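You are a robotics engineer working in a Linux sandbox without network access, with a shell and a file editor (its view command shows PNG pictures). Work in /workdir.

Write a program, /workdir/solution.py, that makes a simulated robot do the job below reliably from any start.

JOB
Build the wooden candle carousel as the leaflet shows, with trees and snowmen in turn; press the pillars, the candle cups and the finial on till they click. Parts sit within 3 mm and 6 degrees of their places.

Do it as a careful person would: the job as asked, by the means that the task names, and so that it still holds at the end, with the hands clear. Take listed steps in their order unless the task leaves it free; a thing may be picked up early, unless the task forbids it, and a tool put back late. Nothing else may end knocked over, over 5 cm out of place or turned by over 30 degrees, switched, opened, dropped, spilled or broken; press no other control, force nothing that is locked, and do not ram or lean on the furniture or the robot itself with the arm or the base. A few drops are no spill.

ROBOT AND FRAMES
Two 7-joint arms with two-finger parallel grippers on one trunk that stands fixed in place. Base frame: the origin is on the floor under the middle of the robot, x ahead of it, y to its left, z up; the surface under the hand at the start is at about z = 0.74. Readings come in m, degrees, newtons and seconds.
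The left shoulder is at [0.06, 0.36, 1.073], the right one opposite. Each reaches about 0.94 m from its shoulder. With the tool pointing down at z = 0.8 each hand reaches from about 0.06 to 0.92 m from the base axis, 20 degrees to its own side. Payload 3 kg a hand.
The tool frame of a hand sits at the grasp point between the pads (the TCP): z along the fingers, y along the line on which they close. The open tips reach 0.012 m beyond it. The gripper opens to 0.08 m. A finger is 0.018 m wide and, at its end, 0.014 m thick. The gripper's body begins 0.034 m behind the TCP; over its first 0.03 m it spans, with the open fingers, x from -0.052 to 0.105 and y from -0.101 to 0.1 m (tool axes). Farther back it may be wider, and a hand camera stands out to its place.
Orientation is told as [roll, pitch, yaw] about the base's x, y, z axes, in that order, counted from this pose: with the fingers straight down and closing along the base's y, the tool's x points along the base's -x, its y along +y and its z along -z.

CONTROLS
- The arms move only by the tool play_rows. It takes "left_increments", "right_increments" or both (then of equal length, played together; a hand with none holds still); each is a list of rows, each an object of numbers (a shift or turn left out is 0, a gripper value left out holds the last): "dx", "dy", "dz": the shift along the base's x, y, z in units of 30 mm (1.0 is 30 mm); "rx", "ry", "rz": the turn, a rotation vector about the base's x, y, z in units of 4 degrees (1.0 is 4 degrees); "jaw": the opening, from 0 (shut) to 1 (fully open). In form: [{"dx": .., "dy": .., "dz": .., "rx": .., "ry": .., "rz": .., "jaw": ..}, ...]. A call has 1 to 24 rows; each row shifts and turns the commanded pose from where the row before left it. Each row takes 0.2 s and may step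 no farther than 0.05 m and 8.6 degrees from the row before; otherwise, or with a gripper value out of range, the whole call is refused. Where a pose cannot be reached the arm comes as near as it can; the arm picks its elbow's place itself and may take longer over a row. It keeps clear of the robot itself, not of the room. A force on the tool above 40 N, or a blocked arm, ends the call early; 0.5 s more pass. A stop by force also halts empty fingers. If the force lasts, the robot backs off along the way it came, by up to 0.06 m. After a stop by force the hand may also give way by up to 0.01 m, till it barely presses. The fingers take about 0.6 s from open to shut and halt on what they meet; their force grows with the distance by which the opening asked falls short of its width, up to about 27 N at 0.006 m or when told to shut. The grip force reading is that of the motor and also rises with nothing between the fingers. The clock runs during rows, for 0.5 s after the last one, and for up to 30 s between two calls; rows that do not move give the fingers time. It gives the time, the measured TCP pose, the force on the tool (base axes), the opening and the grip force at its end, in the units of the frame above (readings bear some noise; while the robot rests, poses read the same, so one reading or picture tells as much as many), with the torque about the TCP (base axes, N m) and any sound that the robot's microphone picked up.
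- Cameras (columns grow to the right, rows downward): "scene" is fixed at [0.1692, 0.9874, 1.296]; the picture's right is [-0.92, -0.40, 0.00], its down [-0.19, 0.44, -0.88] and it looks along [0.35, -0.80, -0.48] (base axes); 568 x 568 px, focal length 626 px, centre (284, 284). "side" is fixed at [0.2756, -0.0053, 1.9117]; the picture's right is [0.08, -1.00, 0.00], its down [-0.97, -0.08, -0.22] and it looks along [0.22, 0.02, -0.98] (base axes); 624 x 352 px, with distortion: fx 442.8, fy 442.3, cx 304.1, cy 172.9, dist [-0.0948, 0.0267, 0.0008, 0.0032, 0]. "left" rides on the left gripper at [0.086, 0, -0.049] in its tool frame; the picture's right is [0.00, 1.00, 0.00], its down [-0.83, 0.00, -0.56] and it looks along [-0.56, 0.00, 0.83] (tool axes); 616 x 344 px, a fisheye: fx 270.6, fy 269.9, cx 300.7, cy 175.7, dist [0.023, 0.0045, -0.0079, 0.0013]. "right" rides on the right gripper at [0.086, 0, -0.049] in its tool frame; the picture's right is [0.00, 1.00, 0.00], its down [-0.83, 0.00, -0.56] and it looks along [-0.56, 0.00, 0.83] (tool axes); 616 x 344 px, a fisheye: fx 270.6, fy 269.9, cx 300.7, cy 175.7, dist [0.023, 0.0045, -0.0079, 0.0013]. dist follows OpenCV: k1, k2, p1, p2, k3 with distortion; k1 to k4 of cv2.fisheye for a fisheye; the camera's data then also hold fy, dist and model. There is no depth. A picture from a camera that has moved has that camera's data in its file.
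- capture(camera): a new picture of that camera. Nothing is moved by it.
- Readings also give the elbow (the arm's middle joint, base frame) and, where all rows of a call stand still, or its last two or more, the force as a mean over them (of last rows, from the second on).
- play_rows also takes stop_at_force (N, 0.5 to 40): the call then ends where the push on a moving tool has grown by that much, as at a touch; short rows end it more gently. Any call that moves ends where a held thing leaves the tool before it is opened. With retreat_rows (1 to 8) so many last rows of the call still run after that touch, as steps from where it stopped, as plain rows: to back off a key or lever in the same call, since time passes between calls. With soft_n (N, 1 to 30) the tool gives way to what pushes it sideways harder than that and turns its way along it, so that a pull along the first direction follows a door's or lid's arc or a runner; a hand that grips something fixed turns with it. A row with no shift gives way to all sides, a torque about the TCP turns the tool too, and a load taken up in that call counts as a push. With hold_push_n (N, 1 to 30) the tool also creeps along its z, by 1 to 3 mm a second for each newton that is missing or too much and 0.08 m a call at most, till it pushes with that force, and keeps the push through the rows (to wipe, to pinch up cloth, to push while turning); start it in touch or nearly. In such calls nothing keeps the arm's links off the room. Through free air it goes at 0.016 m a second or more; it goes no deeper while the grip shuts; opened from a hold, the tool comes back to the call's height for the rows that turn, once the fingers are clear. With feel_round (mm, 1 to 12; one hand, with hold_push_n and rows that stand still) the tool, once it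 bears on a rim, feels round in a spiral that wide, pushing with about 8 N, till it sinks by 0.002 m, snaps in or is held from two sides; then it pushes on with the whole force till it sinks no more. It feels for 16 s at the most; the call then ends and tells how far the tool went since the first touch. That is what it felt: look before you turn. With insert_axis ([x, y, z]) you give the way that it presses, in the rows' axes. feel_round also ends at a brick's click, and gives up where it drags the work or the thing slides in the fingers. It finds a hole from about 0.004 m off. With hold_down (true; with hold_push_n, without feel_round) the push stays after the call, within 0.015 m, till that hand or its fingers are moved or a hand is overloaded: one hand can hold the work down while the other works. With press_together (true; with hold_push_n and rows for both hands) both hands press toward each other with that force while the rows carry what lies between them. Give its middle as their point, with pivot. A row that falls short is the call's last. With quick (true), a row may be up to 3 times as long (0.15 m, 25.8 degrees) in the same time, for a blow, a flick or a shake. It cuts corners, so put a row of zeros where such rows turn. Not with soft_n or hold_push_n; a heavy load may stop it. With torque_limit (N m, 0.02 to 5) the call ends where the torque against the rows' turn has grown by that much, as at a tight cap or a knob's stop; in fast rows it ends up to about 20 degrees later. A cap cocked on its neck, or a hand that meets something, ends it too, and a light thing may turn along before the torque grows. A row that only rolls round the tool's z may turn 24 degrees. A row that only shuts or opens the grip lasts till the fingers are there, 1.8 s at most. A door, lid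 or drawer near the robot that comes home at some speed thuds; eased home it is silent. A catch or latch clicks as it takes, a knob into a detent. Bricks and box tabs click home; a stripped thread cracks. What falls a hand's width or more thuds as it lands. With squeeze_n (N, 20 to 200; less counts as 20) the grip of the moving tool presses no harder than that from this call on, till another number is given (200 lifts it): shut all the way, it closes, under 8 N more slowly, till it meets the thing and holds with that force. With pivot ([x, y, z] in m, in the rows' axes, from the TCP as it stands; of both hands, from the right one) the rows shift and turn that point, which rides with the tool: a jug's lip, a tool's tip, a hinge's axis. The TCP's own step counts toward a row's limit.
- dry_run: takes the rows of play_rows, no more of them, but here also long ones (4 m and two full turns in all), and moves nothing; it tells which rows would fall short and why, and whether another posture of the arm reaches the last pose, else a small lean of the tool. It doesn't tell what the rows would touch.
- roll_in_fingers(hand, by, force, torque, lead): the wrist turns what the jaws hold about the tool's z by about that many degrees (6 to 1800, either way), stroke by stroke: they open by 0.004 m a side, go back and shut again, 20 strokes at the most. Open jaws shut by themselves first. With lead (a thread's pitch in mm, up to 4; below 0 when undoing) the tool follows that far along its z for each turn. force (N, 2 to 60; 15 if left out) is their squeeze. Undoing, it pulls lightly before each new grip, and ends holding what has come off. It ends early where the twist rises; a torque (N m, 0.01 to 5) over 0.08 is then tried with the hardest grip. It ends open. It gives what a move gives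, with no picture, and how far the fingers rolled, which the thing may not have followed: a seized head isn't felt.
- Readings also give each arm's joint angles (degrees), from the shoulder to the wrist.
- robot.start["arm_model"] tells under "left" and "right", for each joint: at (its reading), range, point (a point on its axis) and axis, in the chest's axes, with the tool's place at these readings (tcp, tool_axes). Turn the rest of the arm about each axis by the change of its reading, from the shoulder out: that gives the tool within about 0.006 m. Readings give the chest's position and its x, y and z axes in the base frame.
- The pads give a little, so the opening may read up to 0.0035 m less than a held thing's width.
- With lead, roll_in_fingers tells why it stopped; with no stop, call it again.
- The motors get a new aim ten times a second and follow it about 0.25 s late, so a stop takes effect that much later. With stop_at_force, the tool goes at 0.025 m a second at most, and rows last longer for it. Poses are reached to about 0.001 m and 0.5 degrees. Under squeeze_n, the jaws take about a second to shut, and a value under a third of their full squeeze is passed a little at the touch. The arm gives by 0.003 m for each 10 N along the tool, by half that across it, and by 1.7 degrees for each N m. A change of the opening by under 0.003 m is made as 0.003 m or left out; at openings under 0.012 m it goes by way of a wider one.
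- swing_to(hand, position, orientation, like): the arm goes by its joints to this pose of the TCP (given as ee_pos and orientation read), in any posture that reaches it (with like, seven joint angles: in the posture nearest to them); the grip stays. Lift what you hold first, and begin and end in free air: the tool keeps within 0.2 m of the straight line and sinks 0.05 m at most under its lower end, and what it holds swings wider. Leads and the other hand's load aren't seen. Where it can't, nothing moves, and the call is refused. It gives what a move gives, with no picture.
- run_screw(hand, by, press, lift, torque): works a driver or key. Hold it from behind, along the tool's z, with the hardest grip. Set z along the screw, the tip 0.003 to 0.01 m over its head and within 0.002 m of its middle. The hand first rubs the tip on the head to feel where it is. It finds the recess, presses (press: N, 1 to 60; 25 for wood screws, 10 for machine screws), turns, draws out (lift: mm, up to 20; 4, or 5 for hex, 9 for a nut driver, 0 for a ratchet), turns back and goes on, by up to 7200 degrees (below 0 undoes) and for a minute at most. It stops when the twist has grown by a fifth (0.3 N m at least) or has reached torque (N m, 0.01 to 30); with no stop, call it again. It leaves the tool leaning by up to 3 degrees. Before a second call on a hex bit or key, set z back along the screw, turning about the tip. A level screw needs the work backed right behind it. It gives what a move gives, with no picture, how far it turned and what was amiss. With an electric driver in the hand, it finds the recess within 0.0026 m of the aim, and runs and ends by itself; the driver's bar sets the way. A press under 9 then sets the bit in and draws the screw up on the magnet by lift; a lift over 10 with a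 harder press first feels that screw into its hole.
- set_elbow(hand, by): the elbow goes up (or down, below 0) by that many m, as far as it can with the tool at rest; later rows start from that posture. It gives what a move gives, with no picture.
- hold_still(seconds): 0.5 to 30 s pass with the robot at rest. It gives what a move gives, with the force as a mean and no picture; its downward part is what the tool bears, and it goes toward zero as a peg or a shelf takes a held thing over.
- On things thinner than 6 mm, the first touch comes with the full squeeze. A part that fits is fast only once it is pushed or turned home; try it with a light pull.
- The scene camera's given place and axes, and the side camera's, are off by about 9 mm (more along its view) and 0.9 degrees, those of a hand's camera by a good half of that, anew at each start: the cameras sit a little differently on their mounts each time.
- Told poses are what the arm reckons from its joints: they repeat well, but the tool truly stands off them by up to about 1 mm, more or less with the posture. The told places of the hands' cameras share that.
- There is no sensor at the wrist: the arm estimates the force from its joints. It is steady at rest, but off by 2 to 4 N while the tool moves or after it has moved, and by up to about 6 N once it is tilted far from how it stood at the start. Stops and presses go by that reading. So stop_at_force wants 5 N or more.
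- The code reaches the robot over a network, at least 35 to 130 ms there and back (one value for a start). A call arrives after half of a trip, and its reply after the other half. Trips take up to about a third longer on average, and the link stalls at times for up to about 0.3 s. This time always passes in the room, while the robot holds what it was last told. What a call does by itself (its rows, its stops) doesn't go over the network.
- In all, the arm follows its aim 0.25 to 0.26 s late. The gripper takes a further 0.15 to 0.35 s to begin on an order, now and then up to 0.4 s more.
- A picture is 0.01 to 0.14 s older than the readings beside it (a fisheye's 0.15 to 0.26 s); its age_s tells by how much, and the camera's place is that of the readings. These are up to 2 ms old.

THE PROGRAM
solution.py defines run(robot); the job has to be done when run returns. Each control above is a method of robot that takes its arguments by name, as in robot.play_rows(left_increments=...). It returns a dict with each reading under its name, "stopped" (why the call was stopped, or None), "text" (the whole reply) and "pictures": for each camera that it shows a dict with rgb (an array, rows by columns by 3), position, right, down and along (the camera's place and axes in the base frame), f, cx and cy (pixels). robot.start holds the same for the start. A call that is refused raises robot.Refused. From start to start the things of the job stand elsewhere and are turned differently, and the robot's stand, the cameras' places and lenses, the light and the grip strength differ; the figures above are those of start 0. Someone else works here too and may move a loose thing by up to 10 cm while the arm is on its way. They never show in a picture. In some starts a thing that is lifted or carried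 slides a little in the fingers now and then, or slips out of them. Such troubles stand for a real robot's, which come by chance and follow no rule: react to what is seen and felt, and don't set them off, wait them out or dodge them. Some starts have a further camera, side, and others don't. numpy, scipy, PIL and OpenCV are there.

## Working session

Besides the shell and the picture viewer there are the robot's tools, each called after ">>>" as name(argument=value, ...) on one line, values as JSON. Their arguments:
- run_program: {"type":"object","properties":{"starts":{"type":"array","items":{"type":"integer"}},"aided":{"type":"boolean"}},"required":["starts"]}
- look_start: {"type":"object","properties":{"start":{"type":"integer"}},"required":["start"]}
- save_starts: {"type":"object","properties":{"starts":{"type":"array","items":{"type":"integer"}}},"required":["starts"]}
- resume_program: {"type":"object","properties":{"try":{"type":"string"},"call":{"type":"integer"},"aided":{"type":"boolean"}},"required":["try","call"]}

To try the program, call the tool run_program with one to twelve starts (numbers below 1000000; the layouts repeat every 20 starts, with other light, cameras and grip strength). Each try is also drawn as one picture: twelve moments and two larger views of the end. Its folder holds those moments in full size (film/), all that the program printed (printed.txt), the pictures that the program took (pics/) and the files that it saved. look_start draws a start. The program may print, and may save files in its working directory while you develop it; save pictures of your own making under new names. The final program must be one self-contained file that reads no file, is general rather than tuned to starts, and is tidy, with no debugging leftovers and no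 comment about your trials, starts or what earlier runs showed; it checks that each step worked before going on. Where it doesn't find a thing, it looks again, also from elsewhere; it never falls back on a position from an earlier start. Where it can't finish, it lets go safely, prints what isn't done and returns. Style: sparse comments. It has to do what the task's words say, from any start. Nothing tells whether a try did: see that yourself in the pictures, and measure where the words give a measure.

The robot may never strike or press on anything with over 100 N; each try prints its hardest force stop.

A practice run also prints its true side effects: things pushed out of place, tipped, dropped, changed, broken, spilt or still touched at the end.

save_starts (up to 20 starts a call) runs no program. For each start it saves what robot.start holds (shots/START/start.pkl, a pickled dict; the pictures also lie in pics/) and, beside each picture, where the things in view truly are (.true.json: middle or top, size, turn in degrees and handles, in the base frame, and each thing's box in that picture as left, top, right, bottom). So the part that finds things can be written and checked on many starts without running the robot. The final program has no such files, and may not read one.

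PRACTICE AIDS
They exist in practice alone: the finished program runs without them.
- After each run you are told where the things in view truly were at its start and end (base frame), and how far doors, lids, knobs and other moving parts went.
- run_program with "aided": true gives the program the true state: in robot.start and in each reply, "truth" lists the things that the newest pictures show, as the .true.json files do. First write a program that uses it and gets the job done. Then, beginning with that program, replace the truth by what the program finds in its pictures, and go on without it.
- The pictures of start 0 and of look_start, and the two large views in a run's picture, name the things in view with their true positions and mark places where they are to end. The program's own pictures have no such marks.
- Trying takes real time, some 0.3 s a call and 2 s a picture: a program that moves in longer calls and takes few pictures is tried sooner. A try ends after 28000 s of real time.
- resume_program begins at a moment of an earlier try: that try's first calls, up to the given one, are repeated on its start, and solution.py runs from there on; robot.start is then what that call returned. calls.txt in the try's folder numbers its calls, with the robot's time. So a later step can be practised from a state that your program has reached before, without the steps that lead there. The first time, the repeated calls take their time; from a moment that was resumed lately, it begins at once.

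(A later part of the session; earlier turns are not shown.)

View /workdir/v/a.jpg

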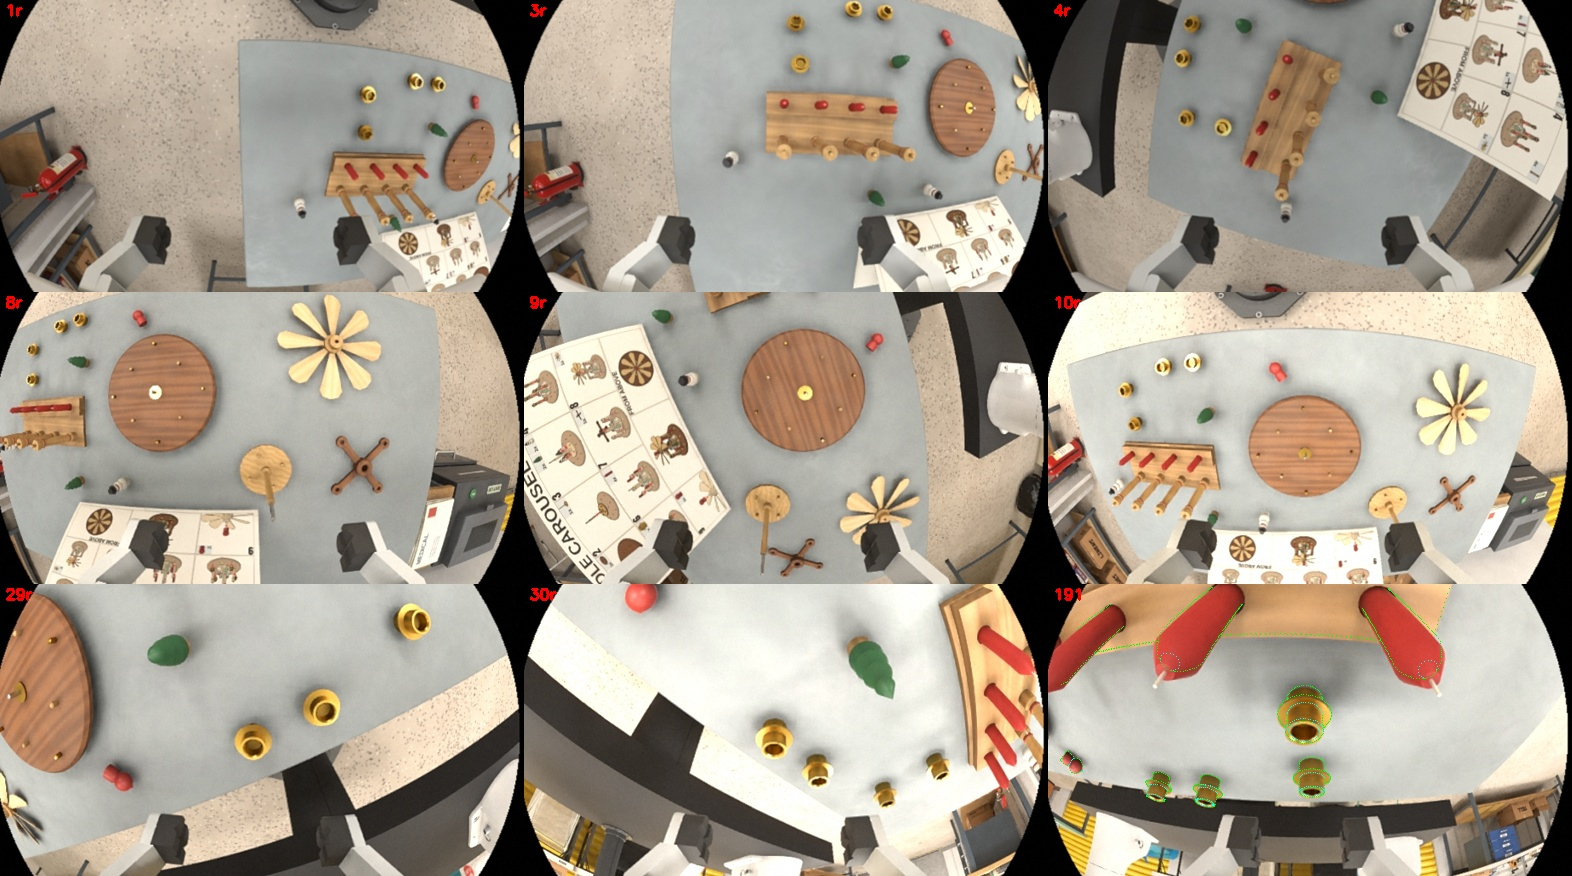

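```bash
cd /workdir; ls; wc -l src/*.py; cat src/a_head.py src/b_shapes.py
```

```text
_all.py
build.py
cal7.pkl
cal7_left.npy
cal7_right.npy
cam.py
colsamples.pkl
crop.py
dev.py
devnote.py
dropcfg.py
drops.py
lg.py
m1.py
m2.py
m3.py
m4.py
mont.py
mounts6.pkl
off.py
pics
runs
shots
solution.py
src
src_008
start0
sv.py
t1.py
t10.py
t11.py
t12.py
t13.py
t14.py
t15.py
t16.py
t17.py
t18.py
t2.py
t3.py
t4.py
t5.py
t6.py
t7.py
t8.py
t9.py
tb.py
tr.py
v
world100.pkl
world101.pkl
world102.pkl
world103.pkl
world104.pkl
world105.pkl
world106.pkl
world107.pkl
world108.pkl
world109.pkl
xlib.py
   43 src/a_head.py
  297 src/b_shapes.py
  333 src/c_vision.py
  291 src/d_arm.py
  198 src/e_plan.py
  624 src/f_job.py
 1786 total
"""Builds the wooden candle carousel with two arms and their hand cameras."""
import itertools
from collections import namedtuple

import cv2
import numpy as np
from scipy.ndimage import uniform_filter
from scipy.optimize import linear_sum_assignment
from scipy.spatial.transform import Rotation

MM = 0.001
EYE = np.eye(3)
UP = EYE[2]


def unit(v):
    return v / (np.linalg.norm(v, axis=-1, keepdims=True) + 1e-12)


def heading(degrees):
    return np.array([np.cos(np.radians(degrees)), np.sin(np.radians(degrees)), 0.0])


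def bearing(v):
    return float(np.degrees(np.arctan2(v[1], v[0])))


def wrap(angle, period=360.0):
    return (angle + period / 2) % period - period / 2


def turn(vector):
    return Rotation.from_rotvec(vector).as_matrix()


def spin(degrees):
    return turn(UP * np.radians(degrees))


def apart(a, b):
    return float(np.hypot(a[0] - b[0], a[1] - b[1]))


# ---------------------------------------------------------------- shapes (mm)

TABLE, WOOD, WALNUT, BRASS, RED, GREEN, WHITE, BLACK = range(8)


class Lathe:
    """A turned body: (radius, height[, colour]) from the middle of its foot round to its top."""

    def __init__(self, colour, points, at=(0, 0, 0)):
        points = [(0, points[0][1])] + list(points) + [(0, points[-1][1])]
        self.colours = np.array([p[2] if len(p) > 2 else colour for p in points[1:]])
        self.profile = np.array([p[:2] for p in points], float) * MM
        self.at = np.array(at, float) * MM
        step = np.diff(self.profile, axis=0)
        self.lengths = np.linalg.norm(step, axis=1)
        self.normals = unit(step[:, ::-1] * (1, -1))
        self.radius = self.profile[:, 0].max()
        self.low, self.high = self.profile[:, 1].min(), self.profile[:, 1].max()
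        self.girth = np.full(int((self.high - self.low) / (0.1 * MM)) + 3, -1.0)
        for a, b in zip(self.profile, self.profile[1:]):
            r, z = np.linspace(a, b, 2 + int(abs(b[1] - a[1]) / (0.05 * MM))).T
            np.maximum.at(self.girth, self._level(z), r)

    def _level(self, z):
        return np.clip(((z - self.low) / (0.1 * MM) + 1).astype(int), 0, len(self.girth) - 1)

    def hides(self, points, eye):
        centre = self.at + UP * (self.low + self.high) / 2
        size = np.hypot(self.radius, (self.high - self.low) / 2)
        rays = unit(eye - points)
        middle = ((centre - points) * rays).sum(1)
        half = size ** 2 - ((centre - points) ** 2).sum(1) + middle ** 2
        half = np.sqrt(np.maximum(half, 0))
        near = np.flatnonzero((half > 0) & (middle + half > MM))
        hidden = np.zeros(len(points), bool)
        first = np.maximum(middle[near] - half[near], 0.8 * MM)
        t = first[:, None] + (middle[near] + half[near] - first)[:, None] * np.linspace(0, 1, 40) ** 1.4
        q = (points[near] - self.at)[:, None] + rays[near, None] * t[..., None]
        hidden[near] = (np.hypot(q[..., 0], q[..., 1]) < self.girth[self._level(q[..., 2])] - 0.15 * MM).any(1)
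        return hidden

    def outline(self, eye, step):
        """Rows of point, tangent, outward normal and colour along the edges that face the eye."""
        eye = eye - self.at
        rho, toward = np.hypot(eye[0], eye[1]) + 1e-9, np.arctan2(eye[1], eye[0])
        slope = self.normals[:, 0] * rho
        lead = self.normals[:, 1] * eye[2] - (self.normals * self.profile[:-1]).sum(1)
        rows = []
        for j, (n, (r, z)) in enumerate(zip(self.normals, self.profile)):
            if slope[j] > abs(lead[j]):
                count = max(1, int(self.lengths[j] / step))
                rz = self.profile[j] + np.outer((np.arange(count) + 0.5) / count, self.profile[j + 1] - self.profile[j])
                for angle in np.arccos(-lead[j] / slope[j]) * np.array([1, -1]):
                    rows.append(np.c_[rz, np.tile([angle, 0, *n, self.colours[j]], (count, 1))])
            if j and r > 0:
                count = max(8, int(2 * np.pi * r / step))
                angle = (np.arange(count) + 0.5) / count * 2 * np.pi
                before, after = (slope[k] * np.cos(angle) + lead[k] > 0 for k in (j - 1, j))
                m = self.normals[j - 1]
                rim = (before != after) & (m[0] * n[1] > m[1] * n[0])
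                crease = before & after & (m @ n < 0.8 or self.colours[j] != self.colours[j - 1])
                colour = np.where(after, self.colours[j], self.colours[j - 1])
                colour = np.where(rim, colour, -1)
                rows.append(np.c_[np.tile([r, z], (count, 1)), angle, np.tile([1, *unit(m + n)], (count, 1)),
                                  colour][rim | crease])
        r, z, angle, ring, nr, nz, colour = np.vstack(rows).T
        c, s = np.cos(angle + toward), np.sin(angle + toward)
        tangent = np.where(ring[:, None] > 0, np.c_[-s, c, 0 * c], np.c_[-nz * c, -nz * s, nr])
        return np.c_[self.at + np.c_[r * c, r * s, z], tangent, nr * c, nr * s, nz, colour]


class Plate:
    """A thin flat convex piece, given by its corners; sides picks the edges that show."""

    def __init__(self, colour, corners, sides=slice(None)):
        self.colour, self.corners, self.sides = colour, np.array(corners, float) * MM, sides

    def hides(self, points, eye):
        a = self.corners
        normal = unit(np.cross(a[1] - a[0], a[2] - a[0]))
        rays = unit(eye - points)
        t = (a[0] - points) @ normal / (rays @ normal + 1e-12)
        inward = np.cross(normal, np.roll(a, -1, 0) - a)
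        inside = ((points + rays * t[:, None]) @ inward.T > (a * inward).sum(1)).all(1)
        return inside & (t > 2 * MM) & (t < np.linalg.norm(eye - points, axis=1))

    def outline(self, eye, step):
        rows = []
        for a, b in list(zip(self.corners, np.roll(self.corners, -1, 0)))[self.sides]:
            count = max(1, int(np.linalg.norm(b - a) / step / 2))
            along, out = unit(b - a), a - self.corners.mean(0)
            out = unit(out - along * (out @ along))
            points = a + np.outer((np.arange(count) + 0.5) / count, b - a)
            rows.append(np.c_[points, np.tile([*along, *out, self.colour], (count, 1))])
        return np.vstack(rows)


def ball(centre, radius, low, high, colour):
    angles = np.linspace(np.arcsin((low - centre) / radius), np.arcsin((high - centre) / radius), 7)
    return [(radius * np.cos(a), centre + radius * np.sin(a), colour) for a in angles]


def peg(colour, radius, height, at):
    return Lathe(colour, [(radius, 0), (radius, height - 1), (radius - 1, height)], at)


def ring(radius, z, count=8, phase=0.0):
    return np.array([radius * heading(phase + 360 * k / count) + z * UP for k in range(count)])


def stem(low, high, count=4):
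    return np.outer(np.linspace(low, high, count), UP)


def globe(centre, radius, count):
    z = 1 - (2 * np.arange(count) + 1) / count
    a = 2.399963 * np.arange(count)
    return (np.array(centre) + radius * np.c_[np.sqrt(1 - z * z) * np.cos(a), np.sqrt(1 - z * z) * np.sin(a), z]) * MM


def blade(angle):
    side = [(17, 4.8), (85, 20), (96, 14), (100, 0), (96, -14), (85, -20), (17, -4.8)]
    return Plate(WOOD, np.array([(r, 0.92 * w, 11.4 + 0.39 * w) for r, w in side]) @ spin(angle).T, slice(6))


def slab(x, y, z):
    return np.array([(x[0], y[0], z), (x[1], y[0], z), (x[1], y[1], z), (x[0], y[1], z)], float)


def board(across, up):
    return np.array([(0.5 * v, u, 4 + 0.866 * v) for u in across for v in up])


class Shape:
    """pieces give the edges; marks are (colour, weight, points) by which the thing is spotted."""

    def __init__(self, count, pieces, marks, radius, height, period=0):
        self.count, self.pieces, self.period = count, pieces, period
        self.marks = [(colour, weight, np.array(points, float) * MM) for colour, weight, points in marks]
        self.radius, self.height = radius * MM, height * MM


BASE_TOP, DISC_TOP, SHOULDER = 21.3, 8, 115.1
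CUP_RING, PILLAR_RING, FIGURE_RING = 88, 66, 32
RACK_SLOTS = np.array([(x, y, 7.3) for x in (-32, 32) for y in (-90, -30, 30, 90)]) * MM

SHAPES = {
    'base': Shape(
        1, [Lathe(WALNUT, [(108, BASE_TOP - 10), (108, BASE_TOP - 4), (104, BASE_TOP)]),
            Lathe(BRASS, [(12, 0), (12, 3), (2.5, 3), (2.5, 20), (1.5, 21)], (0, 0, BASE_TOP))]
        + [peg(BRASS, 2.75, 9.5, p) for p in ring(CUP_RING, BASE_TOP, 4)]
        + [peg(WOOD, 2.75, 10, p) for p in ring(PILLAR_RING, BASE_TOP, 4, 45)],
        [(WALNUT, 0.7, ring(98, 21, 20)), (WALNUT, 0.3, ring(60, 21)), (WALNUT, -0.7, ring(120, 15, 20))],
        108, 43, period=90),
    'turntable': Shape(
        1, [Lathe(WOOD, [(47, 0), (47, DISC_TOP)]),
            Lathe(WOOD, [(8.75, DISC_TOP), (8.75, 21.5), (5, 27), (5, 147), (2.4, 147), (2.4, 189.5, BLACK),
                         (1.4, 190.5, BLACK)])]
        + [peg(WOOD, 2.8, 10, p) for p in ring(FIGURE_RING, DISC_TOP, 4)],
        [(WOOD, 0.7, ring(39, 8, 12)), (WOOD, 0.3, stem(20, 100)), (WOOD, -0.7, ring(57, 6, 12))],
        47, 191, period=90),
    'tree': Shape(
        2, [Lathe(GREEN, [(10.1, 0, WOOD), (10.1, 14.8, WOOD), (12.4, 14.8), (8.8, 26.6), (11.4, 26.6), (6.4, 38.5),
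                          (9.4, 38.5), (3.8, 50.7), (6.1, 50.7), (0.2, 62.4)])],
        [(GREEN, 1, stem(22, 50))], 12.4, 62.4),
    'snowman': Shape(
        2, [Lathe(WHITE, [(10.1, 0), *ball(13.8, 11.9, 7.5, 23.4, WHITE), *ball(30.5, 9.8, 24, 37.7, WHITE),
                          (7.5, 37.9, RED), (7.5, 41.7, RED), (7.8, 44.2), (7, 47.6), (5, 50.2), (9, 50.2, BLACK),
                          (9, 51.4, BLACK), (5.4, 51.4, BLACK), (5.4, 60.6, BLACK)])],
        [(BLACK, 0.6, stem(52, 58, 3)), (WHITE, 0.6, stem(8, 28)), (BLACK, -0.5, ring(22, 55))], 11.9, 60.6),
    'pillar': Shape(
        4, [Lathe(WOOD, [(10, 0), (10, 13.7), (6.8, 18.1), (6.9, 19.5), (8.9, 22, RED), (6.9, 23.4, RED), (8.5, 45.5),
                         (7, 94.3), (8.8, 96, RED), (7.1, 98.5, RED), (7.1, 100.2), (10, 105.6), (10, SHOULDER),
                         (2.9, SHOULDER), (2.9, 123.6), (1.9, 124.6)])],
        [(WOOD, 1, stem(8, 112, 9)), (WOOD, -0.7, ring(20, 110))], 10, 124.6),
    'cup': Shape(
        4, [Lathe(BRASS, [(11, 0), (11, 12), (16, 14.8), (10.5, 15), (10.5, 27.7), (8.5, 27.7), (7.3, 26.4),
                          (7.3, 15)])],
        [(BRASS, 0.4, stem(5, 22, 3)), (BRASS, 0.6, ring(9, 15, 6)), (BRASS, -0.7, ring(27, 14))], 16, 27.7),
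    'candle': Shape(
        4, [Lathe(RED, [(6.9, 0), (6.9, 55.9), (5, 59.7), (2.5, 62.7)])],
        [(RED, 1, stem(18, 55, 5))], 6.9, 67),
    'frame': Shape(
        1, [Lathe(WALNUT, [(17, 0), (17, 20), (15, 22), (6, 22), (6, 10)])]
        + [Lathe(WALNUT, [(11, 0), (11, 7), (3.75, 7), (3.75, 3)], p) for p in ring(PILLAR_RING, 0, 4)]
        + [Plate(WALNUT, slab((16, 57), (-7, 7), z) @ spin(a).T, slice(0, 4, 2))
           for a in range(0, 360, 90) for z in (0, 7)],
        [(WALNUT, 0.2, ring(11, 20, 4)), (WALNUT, 0.8, np.vstack([ring(r, 5, 4) for r in (30, 45, 58, 73)])),
         (WALNUT, -0.8, ring(50, 5, 4, 45))], 77, 22, period=90),
    'fan': Shape(
        1, [Lathe(WOOD, [(12, 0), (17, 4), (17, 18.1), (12, 21.3), (12, 33), (10.8, 34.2), (2.8, 34.2), (2.8, 25)])]
        + [blade(a) for a in range(0, 360, 45)],
        [(WOOD, 0.2, ring(9, 25, 4)), (WOOD, 0.8, np.vstack([ring(r, 12) for r in (45, 70, 88)])),
         (WOOD, -0.8, ring(85, 12, 8, 22.5))], 100, 34.2, period=45),
    'finial': Shape(
        1, [Lathe(RED, [(8.8, 0), (8.8, 11), *ball(22.8, 10.8, 14.4, 33.3, RED), (0.2, 35.3)])],
        [(RED, 1, stem(4, 29)), (RED, -0.7, [(0, 0, -9), (0, 0, 44)])], 10.8, 35.3),
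    'rack': Shape(
        1, [Plate(WOOD, slab((-55.5, 55.5), (-120, 120), z)) for z in (0, 7)]
        + [Plate(WOOD, slab((-49.5, -14), (-120, 120), 19))],
        [(WOOD, 1, [(x, y, 8) for x in (-46, 0, 46) for y in (-112, -60, 0, 60, 112)]),
         (WOOD, -0.4, [(x, y, 8) for x in (-68, 68) for y in (-112, -60, 0, 60, 112)]),
         (WOOD, -0.4, [(x, y, 8) for x in (-46, 0, 46) for y in (-131, 131)])], 132, 20, period=360),
    'leaflet': Shape(
        1, [Plate(WHITE, board((-210, 210), (0, 302))[[0, 1, 3, 2]])],
        [(WHITE, 0.6, board(np.linspace(-200, 200, 11), (8,))), (WHITE, 0.4, board((-202, 202), (50, 100, 150))),
         (WHITE, -0.5, [(-14, y, 0) for y in range(-200, 201, 40)]), (WHITE, -0.5, board((-226, 226), (8, 30)))],
        210, 266, period=360),
}


class Thing:
    """A shape at a pose: pos is the middle of its foot, rot turns its own axes into the base frame's."""

    def __init__(self, kind, pos, rot=EYE):
        self.kind, self.shape = kind, SHAPES[kind]
        self.pos, self.rot = np.array(pos, float), np.array(rot, float)
        self.seated = self.fast = self.sure = False

    @property
    def axis(self):
        return self.rot[:, 2]

    @property
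    def yaw(self):
        return bearing(self.rot[:, 0])

    @property
    def middle(self):
        return self.pos + self.axis * self.shape.height / 2

    @property
    def tip(self):
        return float(np.degrees(np.arccos(np.clip(self.axis[2], -1, 1))))

    @property
    def standing(self):
        return self.axis[2] > 0.9

    @property
    def upright(self):
        return self.axis[2] > 0.9999

    def world(self, points):
        return self.pos + np.asarray(points) @ self.rot.T

    def local(self, points):
        return (np.asarray(points) - self.pos) @ self.rot

    def copy(self):
        return Thing(self.kind, self.pos, self.rot)

    def move(self, shift, rot=EYE, pivot=0.0):
        self.pos, self.rot = pivot + rot @ (self.pos - pivot) + shift, rot @ self.rot

    def posts(self):
        """Upright cylinders (x, y, radius, top) that enclose it."""
        if self.kind == 'leaflet':
            rows = [(*p, 6) for p in board(range(-208, 209, 8), range(10, 314, 8))]
        elif self.kind == 'rack':
            rows = [(x, y, 20, 20) for x in (-37, -12, 12, 37) for y in range(-104, 105, 16)]
        elif self.kind == 'frame':
            rows = [(0, 0, 22, 17)] + [(*p, 7 + r // 15) for r in (26, 36, 46, 56, 66) for p in ring(r, 7, 4)]
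        elif self.kind == 'fan':
            rows = [(0, 0, 20, 101), (0, 0, 34, 12)]
        elif self.standing:
            rows = [(*p.at[:2] / MM, (p.at[2] + z) / MM, r / MM) for p in self.shape.pieces
                    for i, (r, z) in enumerate(p.profile)
                    if not any(q >= r - 0.3 * MM and (w > z or w == z and j > i) for j, (q, w) in enumerate(p.profile))]
        else:
            rows = [(0, 0, (p.low + i * 0.1 * MM) / MM, p.girth[max(i - 40, 0):i + 41].max() / MM)
                    for p in self.shape.pieces if not p.at[:2].any() for i in range(1, len(p.girth) + 38, 80)]
        rows = np.array(rows, float) * MM
        at = self.world(rows[:, :3])
        return np.c_[at[:, :2], rows[:, 3], at[:, 2] + rows[:, 3] * (not self.standing)]

    def envelope(self):
        """Points all over it."""
        points = []
        for p in self.shape.pieces:
            if isinstance(p, Lathe):
                points += [p.at + ring(r, z, 6 + int(r / 0.002)) for r, z in p.profile]
            else:
                points.append(p.outline(UP, 0.004)[:, :3])
        return self.world(np.vstack(points))

    def hides(self, points, eye):
        hidden = np.zeros(len(points), bool)
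        rays, middle = unit(points - eye), self.middle - eye
        size = np.hypot(self.shape.radius, self.shape.height / 2) + 0.1 * (self.kind == 'leaflet')
        near = np.flatnonzero(middle @ middle - (rays @ middle) ** 2 < size ** 2)
        if len(near):
            for piece in self.shape.pieces:
                hidden[near] |= piece.hides(self.local(points[near]), self.local(eye))
        return hidden
```

```bash
cd /workdir; cat src/c_vision.py
```

```text
# ---------------------------------------------------------------- seeing

# Mean and spread of each colour as log(r/g), log(g/b), log(g), relative to the table's.
COLOURS = [
    (TABLE, (0, 0, -0.02), (0.018, 0.018, 0.1)),
    (TABLE, (0.02, 0.015, -0.3), (0.03, 0.03, 0.2)),
    (WOOD, (0.33, 0.46, -0.45), (0.05, 0.05, 0.25)),
    (WOOD, (0.25, 0.38, -0.02), (0.035, 0.04, 0.15)),
    (WOOD, (0.15, 0.28, 0.24), (0.05, 0.045, 0.12)),
    (WALNUT, (0.35, 0.26, -0.46), (0.04, 0.04, 0.18)),
    (WALNUT, (0.45, 0.33, -1.1), (0.07, 0.06, 0.3)),
    (BRASS, (0.38, 1.17, -0.75), (0.07, 0.2, 0.3)),
    (BRASS, (0.28, 0.82, -0.3), (0.05, 0.1, 0.25)),
    (BRASS, (0.1, 0.6, 0.3), (0.08, 0.15, 0.25)),
    (RED, (1.15, 0.13, -1.3), (0.12, 0.06, 0.3)),
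    (RED, (0.85, 0.08, -0.75), (0.14, 0.05, 0.25)),
    (GREEN, (-0.38, 0.34, -0.6), (0.09, 0.06, 0.28)),
    (WHITE, (0.08, 0.07, 0.05), (0.03, 0.022, 0.2)),
    (WHITE, (0.05, 0.05, 0.3), (0.03, 0.025, 0.1)),
    (BLACK, (0.05, 0.0, -0.85), (0.03, 0.03, 0.28)),
]
FINGER = np.array([(x, y, z) for x in (-10, 10) for y, z in ((0, 12), (14, 12), (0, -7), (20, -8), (16, -36), (36, -36))]) * MM


def sample(image, uv, border=0.0):
    flat = uv.reshape(-1, 2).astype(np.float32)
    padded = np.pad(flat, ((0, -len(flat) % 1024 or 1024), (0, 0))).reshape(-1, 1024, 2)
    values = cv2.remap(image, padded, None, cv2.INTER_LINEAR, borderValue=border)
    return values.reshape(-1, *image.shape[2:])[:len(flat)].reshape(*uv.shape[:-1], *image.shape[2:])


class Mount:
    """How a hand camera sits off its told place: a shift and a turn in its own axes."""

    def __init__(self):
        self.error = np.zeros(6)
        self.known = False


class View:
    def __init__(self, picture, mount, tcp, tool, width, table):
        self.rgb, self.mount = picture['rgb'], mount
        self.told = np.array(picture['position'], float)
        u, _, vt = np.linalg.svd(np.array([picture['right'], picture['down'], picture['along']], float))
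        self.told_axes = u @ vt
        self.focal = np.array([picture['f'], picture['fy']])
        self.centre = np.array([picture['cx'], picture['cy']])
        self.dist = picture['dist']
        self.tcp, self.tool, self.width = tcp, tool, width
        self.arm_error = np.zeros(3)
        self.place()
        self.mask_fingers()
        self._classify(table)

    def place(self):
        self.eye = self.told + self.mount.error[:3] @ self.told_axes + self.arm_error
        self.axes = turn(self.mount.error[3:]) @ self.told_axes

    def project(self, points):
        c = (points - self.eye) @ self.axes.T
        r = np.hypot(c[..., 0], c[..., 1]) + 1e-12
        angle = np.minimum(np.arctan2(r, c[..., 2]), 1.45)
        t, k = angle * angle, self.dist
        scale = angle * (1 + t * (k[0] + t * (k[1] + t * (k[2] + t * k[3])))) / r
        return self.centre + self.focal * c[..., :2] * scale[..., None]

    def mask_fingers(self):
        rows, columns = self.rgb.shape[:2]
        mask = np.zeros((rows, columns), np.uint8)
        for side in (1, -1):
            corners = self.tcp + ((FINGER + (0, self.width / 2, 0)) * (1, side, 1)) @ self.tool.T
            cv2.fillConvexPoly(mask, cv2.convexHull(self.project(corners).round().astype(np.int32)), 1)
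        margin = 5 if self.mount.known else 41
        v, u = np.indices(mask.shape)
        self.clear = ((cv2.dilate(mask, np.ones((margin, margin), np.uint8)) == 0) & (v > 2) & (v < rows - 3)
                      & (np.hypot(u - self.centre[0], v - self.centre[1]) < 295)).astype(np.float32)

    def _classify(self, table):
        smooth = cv2.GaussianBlur(self.rgb.astype(np.float32), (0, 0), 0.6)
        log = np.log(smooth + 6)
        tone = np.dstack([log[..., 0] - log[..., 1], log[..., 1] - log[..., 2], log[..., 1]])
        uv = self.project(grid(0.008) + UP * table)
        spots = sample(tone, uv[sample(self.clear, uv) > 0.99])
        spots = spots[(spots[:, 2] > 3.6) & (np.abs(spots[:, :2]) < 0.3).all(1)]
        warmth = spots[:, 0] + spots[:, 1]
        reference = np.median(spots[warmth < np.percentile(warmth, 10) + 0.07], axis=0)
        tone -= reference
        odds = np.zeros((8, *tone.shape[:2]), np.float32)
        for colour, mean, spread in COLOURS:
            far = (((tone - np.float32(mean)) / np.float32(spread)) ** 2).sum(2)
            odds[colour] += (1 + far / 6) ** -4.5 / np.prod(spread)
        odds[WHITE] += 1e6 * (smooth.min(2) > 246) * (reference[2] < 5.52)
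        self.colours = odds / (odds.sum(0) + 0.1)
        r, g, b = np.moveaxis(smooth, 2, 0) * np.float32(150 / np.exp(reference[2]))
        self.contrast = np.dstack([(r + g + b) / 3, r - g, (r + g) / 2 - b])

    def edges(self, uv, out, colour, reach):
        """How far the likeliest edge lies from uv along out (px), and its weight."""
        t = np.arange(-reach - 2.5, reach + 0.51, 0.25)
        line = uv[:, None] + out[:, None] * t[:, None]
        along = (out[:, ::-1] * (1, -1))[:, None]
        tone = sum(sample(self.contrast, line[:, 8:] + along * k) for k in (-0.7, 0, 0.7)) / 3
        step = np.linalg.norm(tone[:, 4:] - tone[:, :-4], axis=2)
        inside = np.full(step.shape, 0.4, np.float32)
        for c in np.unique(colour[colour >= 0]):
            inside[colour == c] = sample(self.colours[c], line[colour == c, 2:-10])
        t = t[10:-2]
        peak = np.zeros(step.shape, bool)
        peak[:, 1:-1] = (step[:, 1:-1] >= step[:, 2:]) & (step[:, 1:-1] >= step[:, :-2])
        merit = np.sqrt(step) * peak * (0.5 + inside) * np.exp(-0.5 * (t / reach) ** 2)
        i, k = np.clip(merit.argmax(1), 1, len(t) - 2), np.arange(len(uv))
        a, b, c = step[k, i - 1], step[k, i], step[k, i + 1]
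        offset = t[i] + 0.25 * np.clip(0.5 * (a - c) / np.minimum(a - 2 * b + c, -1e-6), -1, 1)
        return offset, np.clip((b - 2) / 12, 0, 1) * (merit.max(1) > 0)


def grid(step, low=(0.2, -0.62), high=(1.0, 0.8)):
    x, y = np.meshgrid(np.arange(low[0], high[0], step), np.arange(low[1], high[1], step), indexing='ij')
    return np.stack([x, y, 0 * x], -1)


def square(centre, size):
    return centre[:2] - size, centre[:2] + size


def votes(views, points, colour):
    """The share of that colour at the points, over the views that show them."""
    total, seen = np.zeros(points.shape[:-1]), np.zeros(points.shape[:-1])
    for view in views:
        uv = view.project(points)
        weight = sample(view.clear, uv) / (((points - view.eye) ** 2).sum(-1) + 0.01)
        total += weight * sample(view.colours[colour], uv)
        seen += weight
    return total / (seen + 0.5)


def likeness(views, shape, places, rot):
    return sum(weight * votes(views, places[..., None, :] + points @ rot.T, colour).mean(-1)
               for colour, weight, points in shape.marks)


def visible_edges(view, things, others):
    rows = []
    for thing in things:
        eye = thing.local(view.eye)
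        step = max(np.linalg.norm(thing.middle - view.eye), 0.09) * 2.5 / view.focal[0]
        local = np.vstack([p.outline(eye, step * (2 if getattr(p, 'radius', 0) > 0.05 else 1))
                           for p in thing.shape.pieces])
        rows.append(np.c_[thing.world(local[:, :3]), local[:, 3:6] @ thing.rot.T, local[:, 6:9] @ thing.rot.T,
                          local[:, 9]])
    rows = np.vstack(rows)
    rows = rows[sample(view.clear, view.project(rows[:, :3])) > 0.99]
    for thing in [*things, *others]:
        rows = rows[~thing.hides(rows[:, :3], view.eye)]
    return rows


def refine(views, things, spread, reaches=(4, 2.5, 1.5, 1.5), others=(), pivot=None, axes=EYE, mount=None):
    """Moves the things as one body till their edges lie on the pictures'; returns the share that does.

    spread: how far they may shift (mm) and turn (degrees) along axes.
    With mount, that is fitted too, and so is the arm's own small error in each view.
    """
    pivot = things[0].pos.copy() if pivot is None else np.array(pivot)
    spread, done = np.r_[np.array(spread[:3]) * MM, np.radians(spread[3:])], np.zeros(6)
    if mount is not None:
        leeway = np.r_[[6 * MM] * 3, [0.01] * 3, [0.6 * MM] * 3 * len(views)]
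        spread, done = np.r_[spread, leeway], np.r_[done, np.hstack([mount.error] + [v.arm_error for v in views]) / leeway]
    share = 0.0
    for reach in reaches:
        blocks = []
        for view, own in zip(views, np.eye(len(views))):
            rows = visible_edges(view, things, others)
            if len(rows) < 3:
                continue
            points = rows[:, :3]
            uv = view.project(points)
            slope = np.stack([view.project(points + 1e-5 * e) - uv for e in EYE], -1) / 1e-5
            out = unit(np.einsum('nij,nj->ni', slope, rows[:, 3:6]))[:, ::-1] * (1, -1)
            gain = np.einsum('ni,nij->nj', out, slope)
            sign = np.where((gain * rows[:, 6:9]).sum(1) < 0, -1, 1)[:, None]
            out, gain = out * sign, gain * sign
            offset, weight = view.edges(uv, out, rows[:, 9].astype(int), reach)
            block = [offset, weight, rows[:, 9] >= 0, gain @ axes, np.cross(points - pivot, gain) @ axes]
            if mount is not None:
                block += [-gain @ view.told_axes.T, np.cross(points - view.eye, gain) @ view.axes.T, np.kron(own, -gain)]
            blocks.append(np.column_stack(block))
        if sum(map(len, blocks)) < 12:
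            return 0.0
        data = np.vstack(blocks)
        offset, weight, rim, slope = data[:, 0], data[:, 1], data[:, 2] > 0, data[:, 3:] * spread
        weight = weight * np.where(rim, 1, 0.5)
        change = np.zeros(len(spread))
        for scale in np.geomspace(reach, max(reach / 4, 0.4), 10):
            w = weight / (1 + ((slope @ change - offset) / scale) ** 2) / 0.8 ** 2
            change = np.linalg.solve(slope.T @ (slope * w[:, None]) + np.eye(len(spread)), slope.T @ (w * offset) - done)
        share = float(np.mean(((np.abs(slope @ change - offset) < 0.9) & (weight > 0.15))[rim])) if rim.any() else 0.0
        done += change
        change *= spread
        for thing in things:
            thing.move(axes @ change[:3], turn(axes @ change[3:6]), pivot)
        pivot += axes @ change[:3]
        if mount is not None:
            mount.error += change[6:12]
            for view, error in zip(views, change[12:].reshape(-1, 3)):
                view.arm_error += error
                view.place()
    return share


def overlaps(thing, others):
    mine = thing.posts()
    for other in others:
        theirs = other.posts()
        gaps = np.linalg.norm(mine[:, None, :2] - theirs[:, :2], axis=2) - mine[:, None, 2] - theirs[:, 2]
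        if gaps.min() < -6 * MM and thing.pos[2] < theirs[gaps.min(0) < -6 * MM, 3].max() - 14 * MM:
            return True
    return False


def clashes(a, b):
    """Whether two poses of a kind can only be one and the same thing."""
    cores = [t.world(stem(0.2, 0.8, 9) * t.shape.height) for t in (a, b)]
    return np.linalg.norm(cores[0][:, None] - cores[1], axis=2).min() < 1.2 * a.shape.radius


def best_yaw(views, thing):
    """Turns a disc with pegs to where its pegs show."""
    pegs = np.array([p.at + UP * z * MM for p in thing.shape.pieces if p.at[:2].any() for z in (4, 7)])
    scores = []
    for yaw in range(0, 90, 2):
        points = thing.pos + pegs @ spin(yaw).T
        score = 0.0
        for view in views:
            side = unit(np.cross(points - view.eye, UP)) * 6 * MM
            uv = view.project(np.array([points, points + side, points - side]))
            tone = sample(view.contrast, uv)
            both = np.sqrt(np.maximum(((tone[0] - tone[1]) * (tone[0] - tone[2])).sum(1), 0))
            score += (np.minimum(both, 30) * sample(view.clear, uv).min(0)).sum()
        scores.append(score)
    thing.rot = spin(2 * np.argmax(scores))


def candidates(views, kind, level, rests, area):
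    """Likely poses of a kind on a level surface, best first."""
    shape = SHAPES[kind]
    cell = 8 * MM if shape.radius > 0.04 else 4 * MM
    places = grid(cell, *area).reshape(-1, 3)
    colour, _, points = shape.marks[0]
    key = points.mean(0)
    found = []
    for tip, lift in rests:
        tipped = turn([0, np.radians(tip), 0])
        period = 360 if 0 < tip < 180 else shape.period * (kind not in ('base', 'turntable'))
        yaws = range(-24, 25, 3) if kind == 'leaflet' else np.arange(0, period or 1, 15 if period == 360 else 6)
        spots = places + UP * (level + lift * MM + (tipped @ key)[2])
        strength = votes(views, spots, colour)
        if kind == 'leaflet':
            strength *= votes(views, spots - (0.025, 0, 0.01), TABLE)
        order = np.argsort(-strength)[:min(int((strength > 0.25).sum()), 2500)]
        for yaw in yaws if len(order) else ():
            rot = spin(yaw) @ tipped
            feet = spots[order] - rot @ key
            scores = likeness(views, shape, feet, rot)
            found += [(scores[i], feet[i], rot) for i in np.argsort(-scores)[:300] if scores[i] > 0.2]
    return distinct(kind, found)


def tumbled(views, kind, relief, area):
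    """Likely poses of a kind at any angle, on top of or against the things of the relief, best first."""
    shape = SHAPES[kind]
    cell = 6 * MM if shape.radius > 0.04 else 4 * MM
    space = grid(cell, *area)[:, :, None] + UP * (relief.table + cell * np.arange(42))[:, None]
    free = space[..., 2] > relief.heights(space, 2)
    volumes = {c: np.pad(votes(views, space, c) * free, 1) for c in {mark[0] for mark in shape.marks}}
    colour, _, points = shape.marks[0]
    strength = volumes[colour][1:-1, 1:-1, 1:-1]
    if shape.radius > 0.04:
        strength = uniform_filter(strength, 5) * free
    spots = space.reshape(-1, 3)[np.argsort(-strength.ravel())[:2500]]
    found = []
    for axis, twist in itertools.product(unit(globe((0, 0, 0), 1, 260)), range(0, shape.period or 1, 15)):
        rot = spin(bearing(axis)) @ turn([0, np.arccos(axis[2]), 0]) @ spin(twist)
        feet, scores = spots - rot @ points.mean(0), 0
        for c, weight, marks in shape.marks:
            cells = np.round((feet[:, None] + marks @ rot.T - space[0, 0, 0]) / cell + 1).astype(int)
            scores += weight * volumes[c].ravel()[np.ravel_multi_index(cells.T, volumes[c].shape, 'clip')].mean(0)
        found += [(scores[i], feet[i], rot) for i in np.argsort(-scores)[:12] if scores[i] > 0.15]
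    return distinct(kind, found)


def distinct(kind, found):
    """The best few of (score, foot, turn) that differ from each other, as things."""
    shape, kept = SHAPES[kind], []
    front = 0 if kind == 'rack' else 2
    for _, foot, rot in sorted(found, key=lambda f: -f[0]):
        thing = Thing(kind, foot, rot)
        if all(apart(thing.middle, k.middle) > min(1.3 * shape.radius, 0.04) or rot[:, front] @ k.rot[:, front] < 0.7
               for k in kept):
            kept.append(thing)
            if len(kept) >= 6 + 2 * shape.count:
                break
    return kept


def confirm(views, thing, others, shift=3):
    """Fits the thing to the pictures; returns how well edges and colours then agree (0 to 1)."""
    wide = thing.shape.radius > 0.04 or shift > 3 and not thing.upright
    reaches = (7, 4, 2.5, 1.5, 1.5) if wide else (4, 2.5, 1.5, 1.5)
    if thing.kind in ('base', 'turntable') and thing.upright and shift > 3:
        refine(views, [thing], (shift, shift, 0.7, 0, 0, 0), reaches[:3], others)
        best_yaw(views, thing)
    slack = (0.7, 0, 0, 3 * bool(thing.shape.period)) if thing.upright else (shift / 3, shift, shift, 8)
    share = refine(views, [thing], (shift, shift, *slack), reaches, others, thing.middle)
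    return share * agreement(views, thing, others)


def agreement(views, thing, others):
    """The share of the thing's open marks that show their colour."""
    total = seen = 0.0
    for view in views:
        for colour, weight, points in thing.shape.marks:
            if weight > 0:
                points = thing.world(points)
                uv = view.project(points)
                shown = sample(view.clear, uv) / (((points - view.eye) ** 2).sum(-1) + 0.01)
                for other in others:
                    shown[other.hides(points, view.eye)] = 0
                total += weight * (shown * sample(view.colours[colour], uv)).mean()
                seen += weight * shown.mean()
    return total / (seen + 0.3)
```

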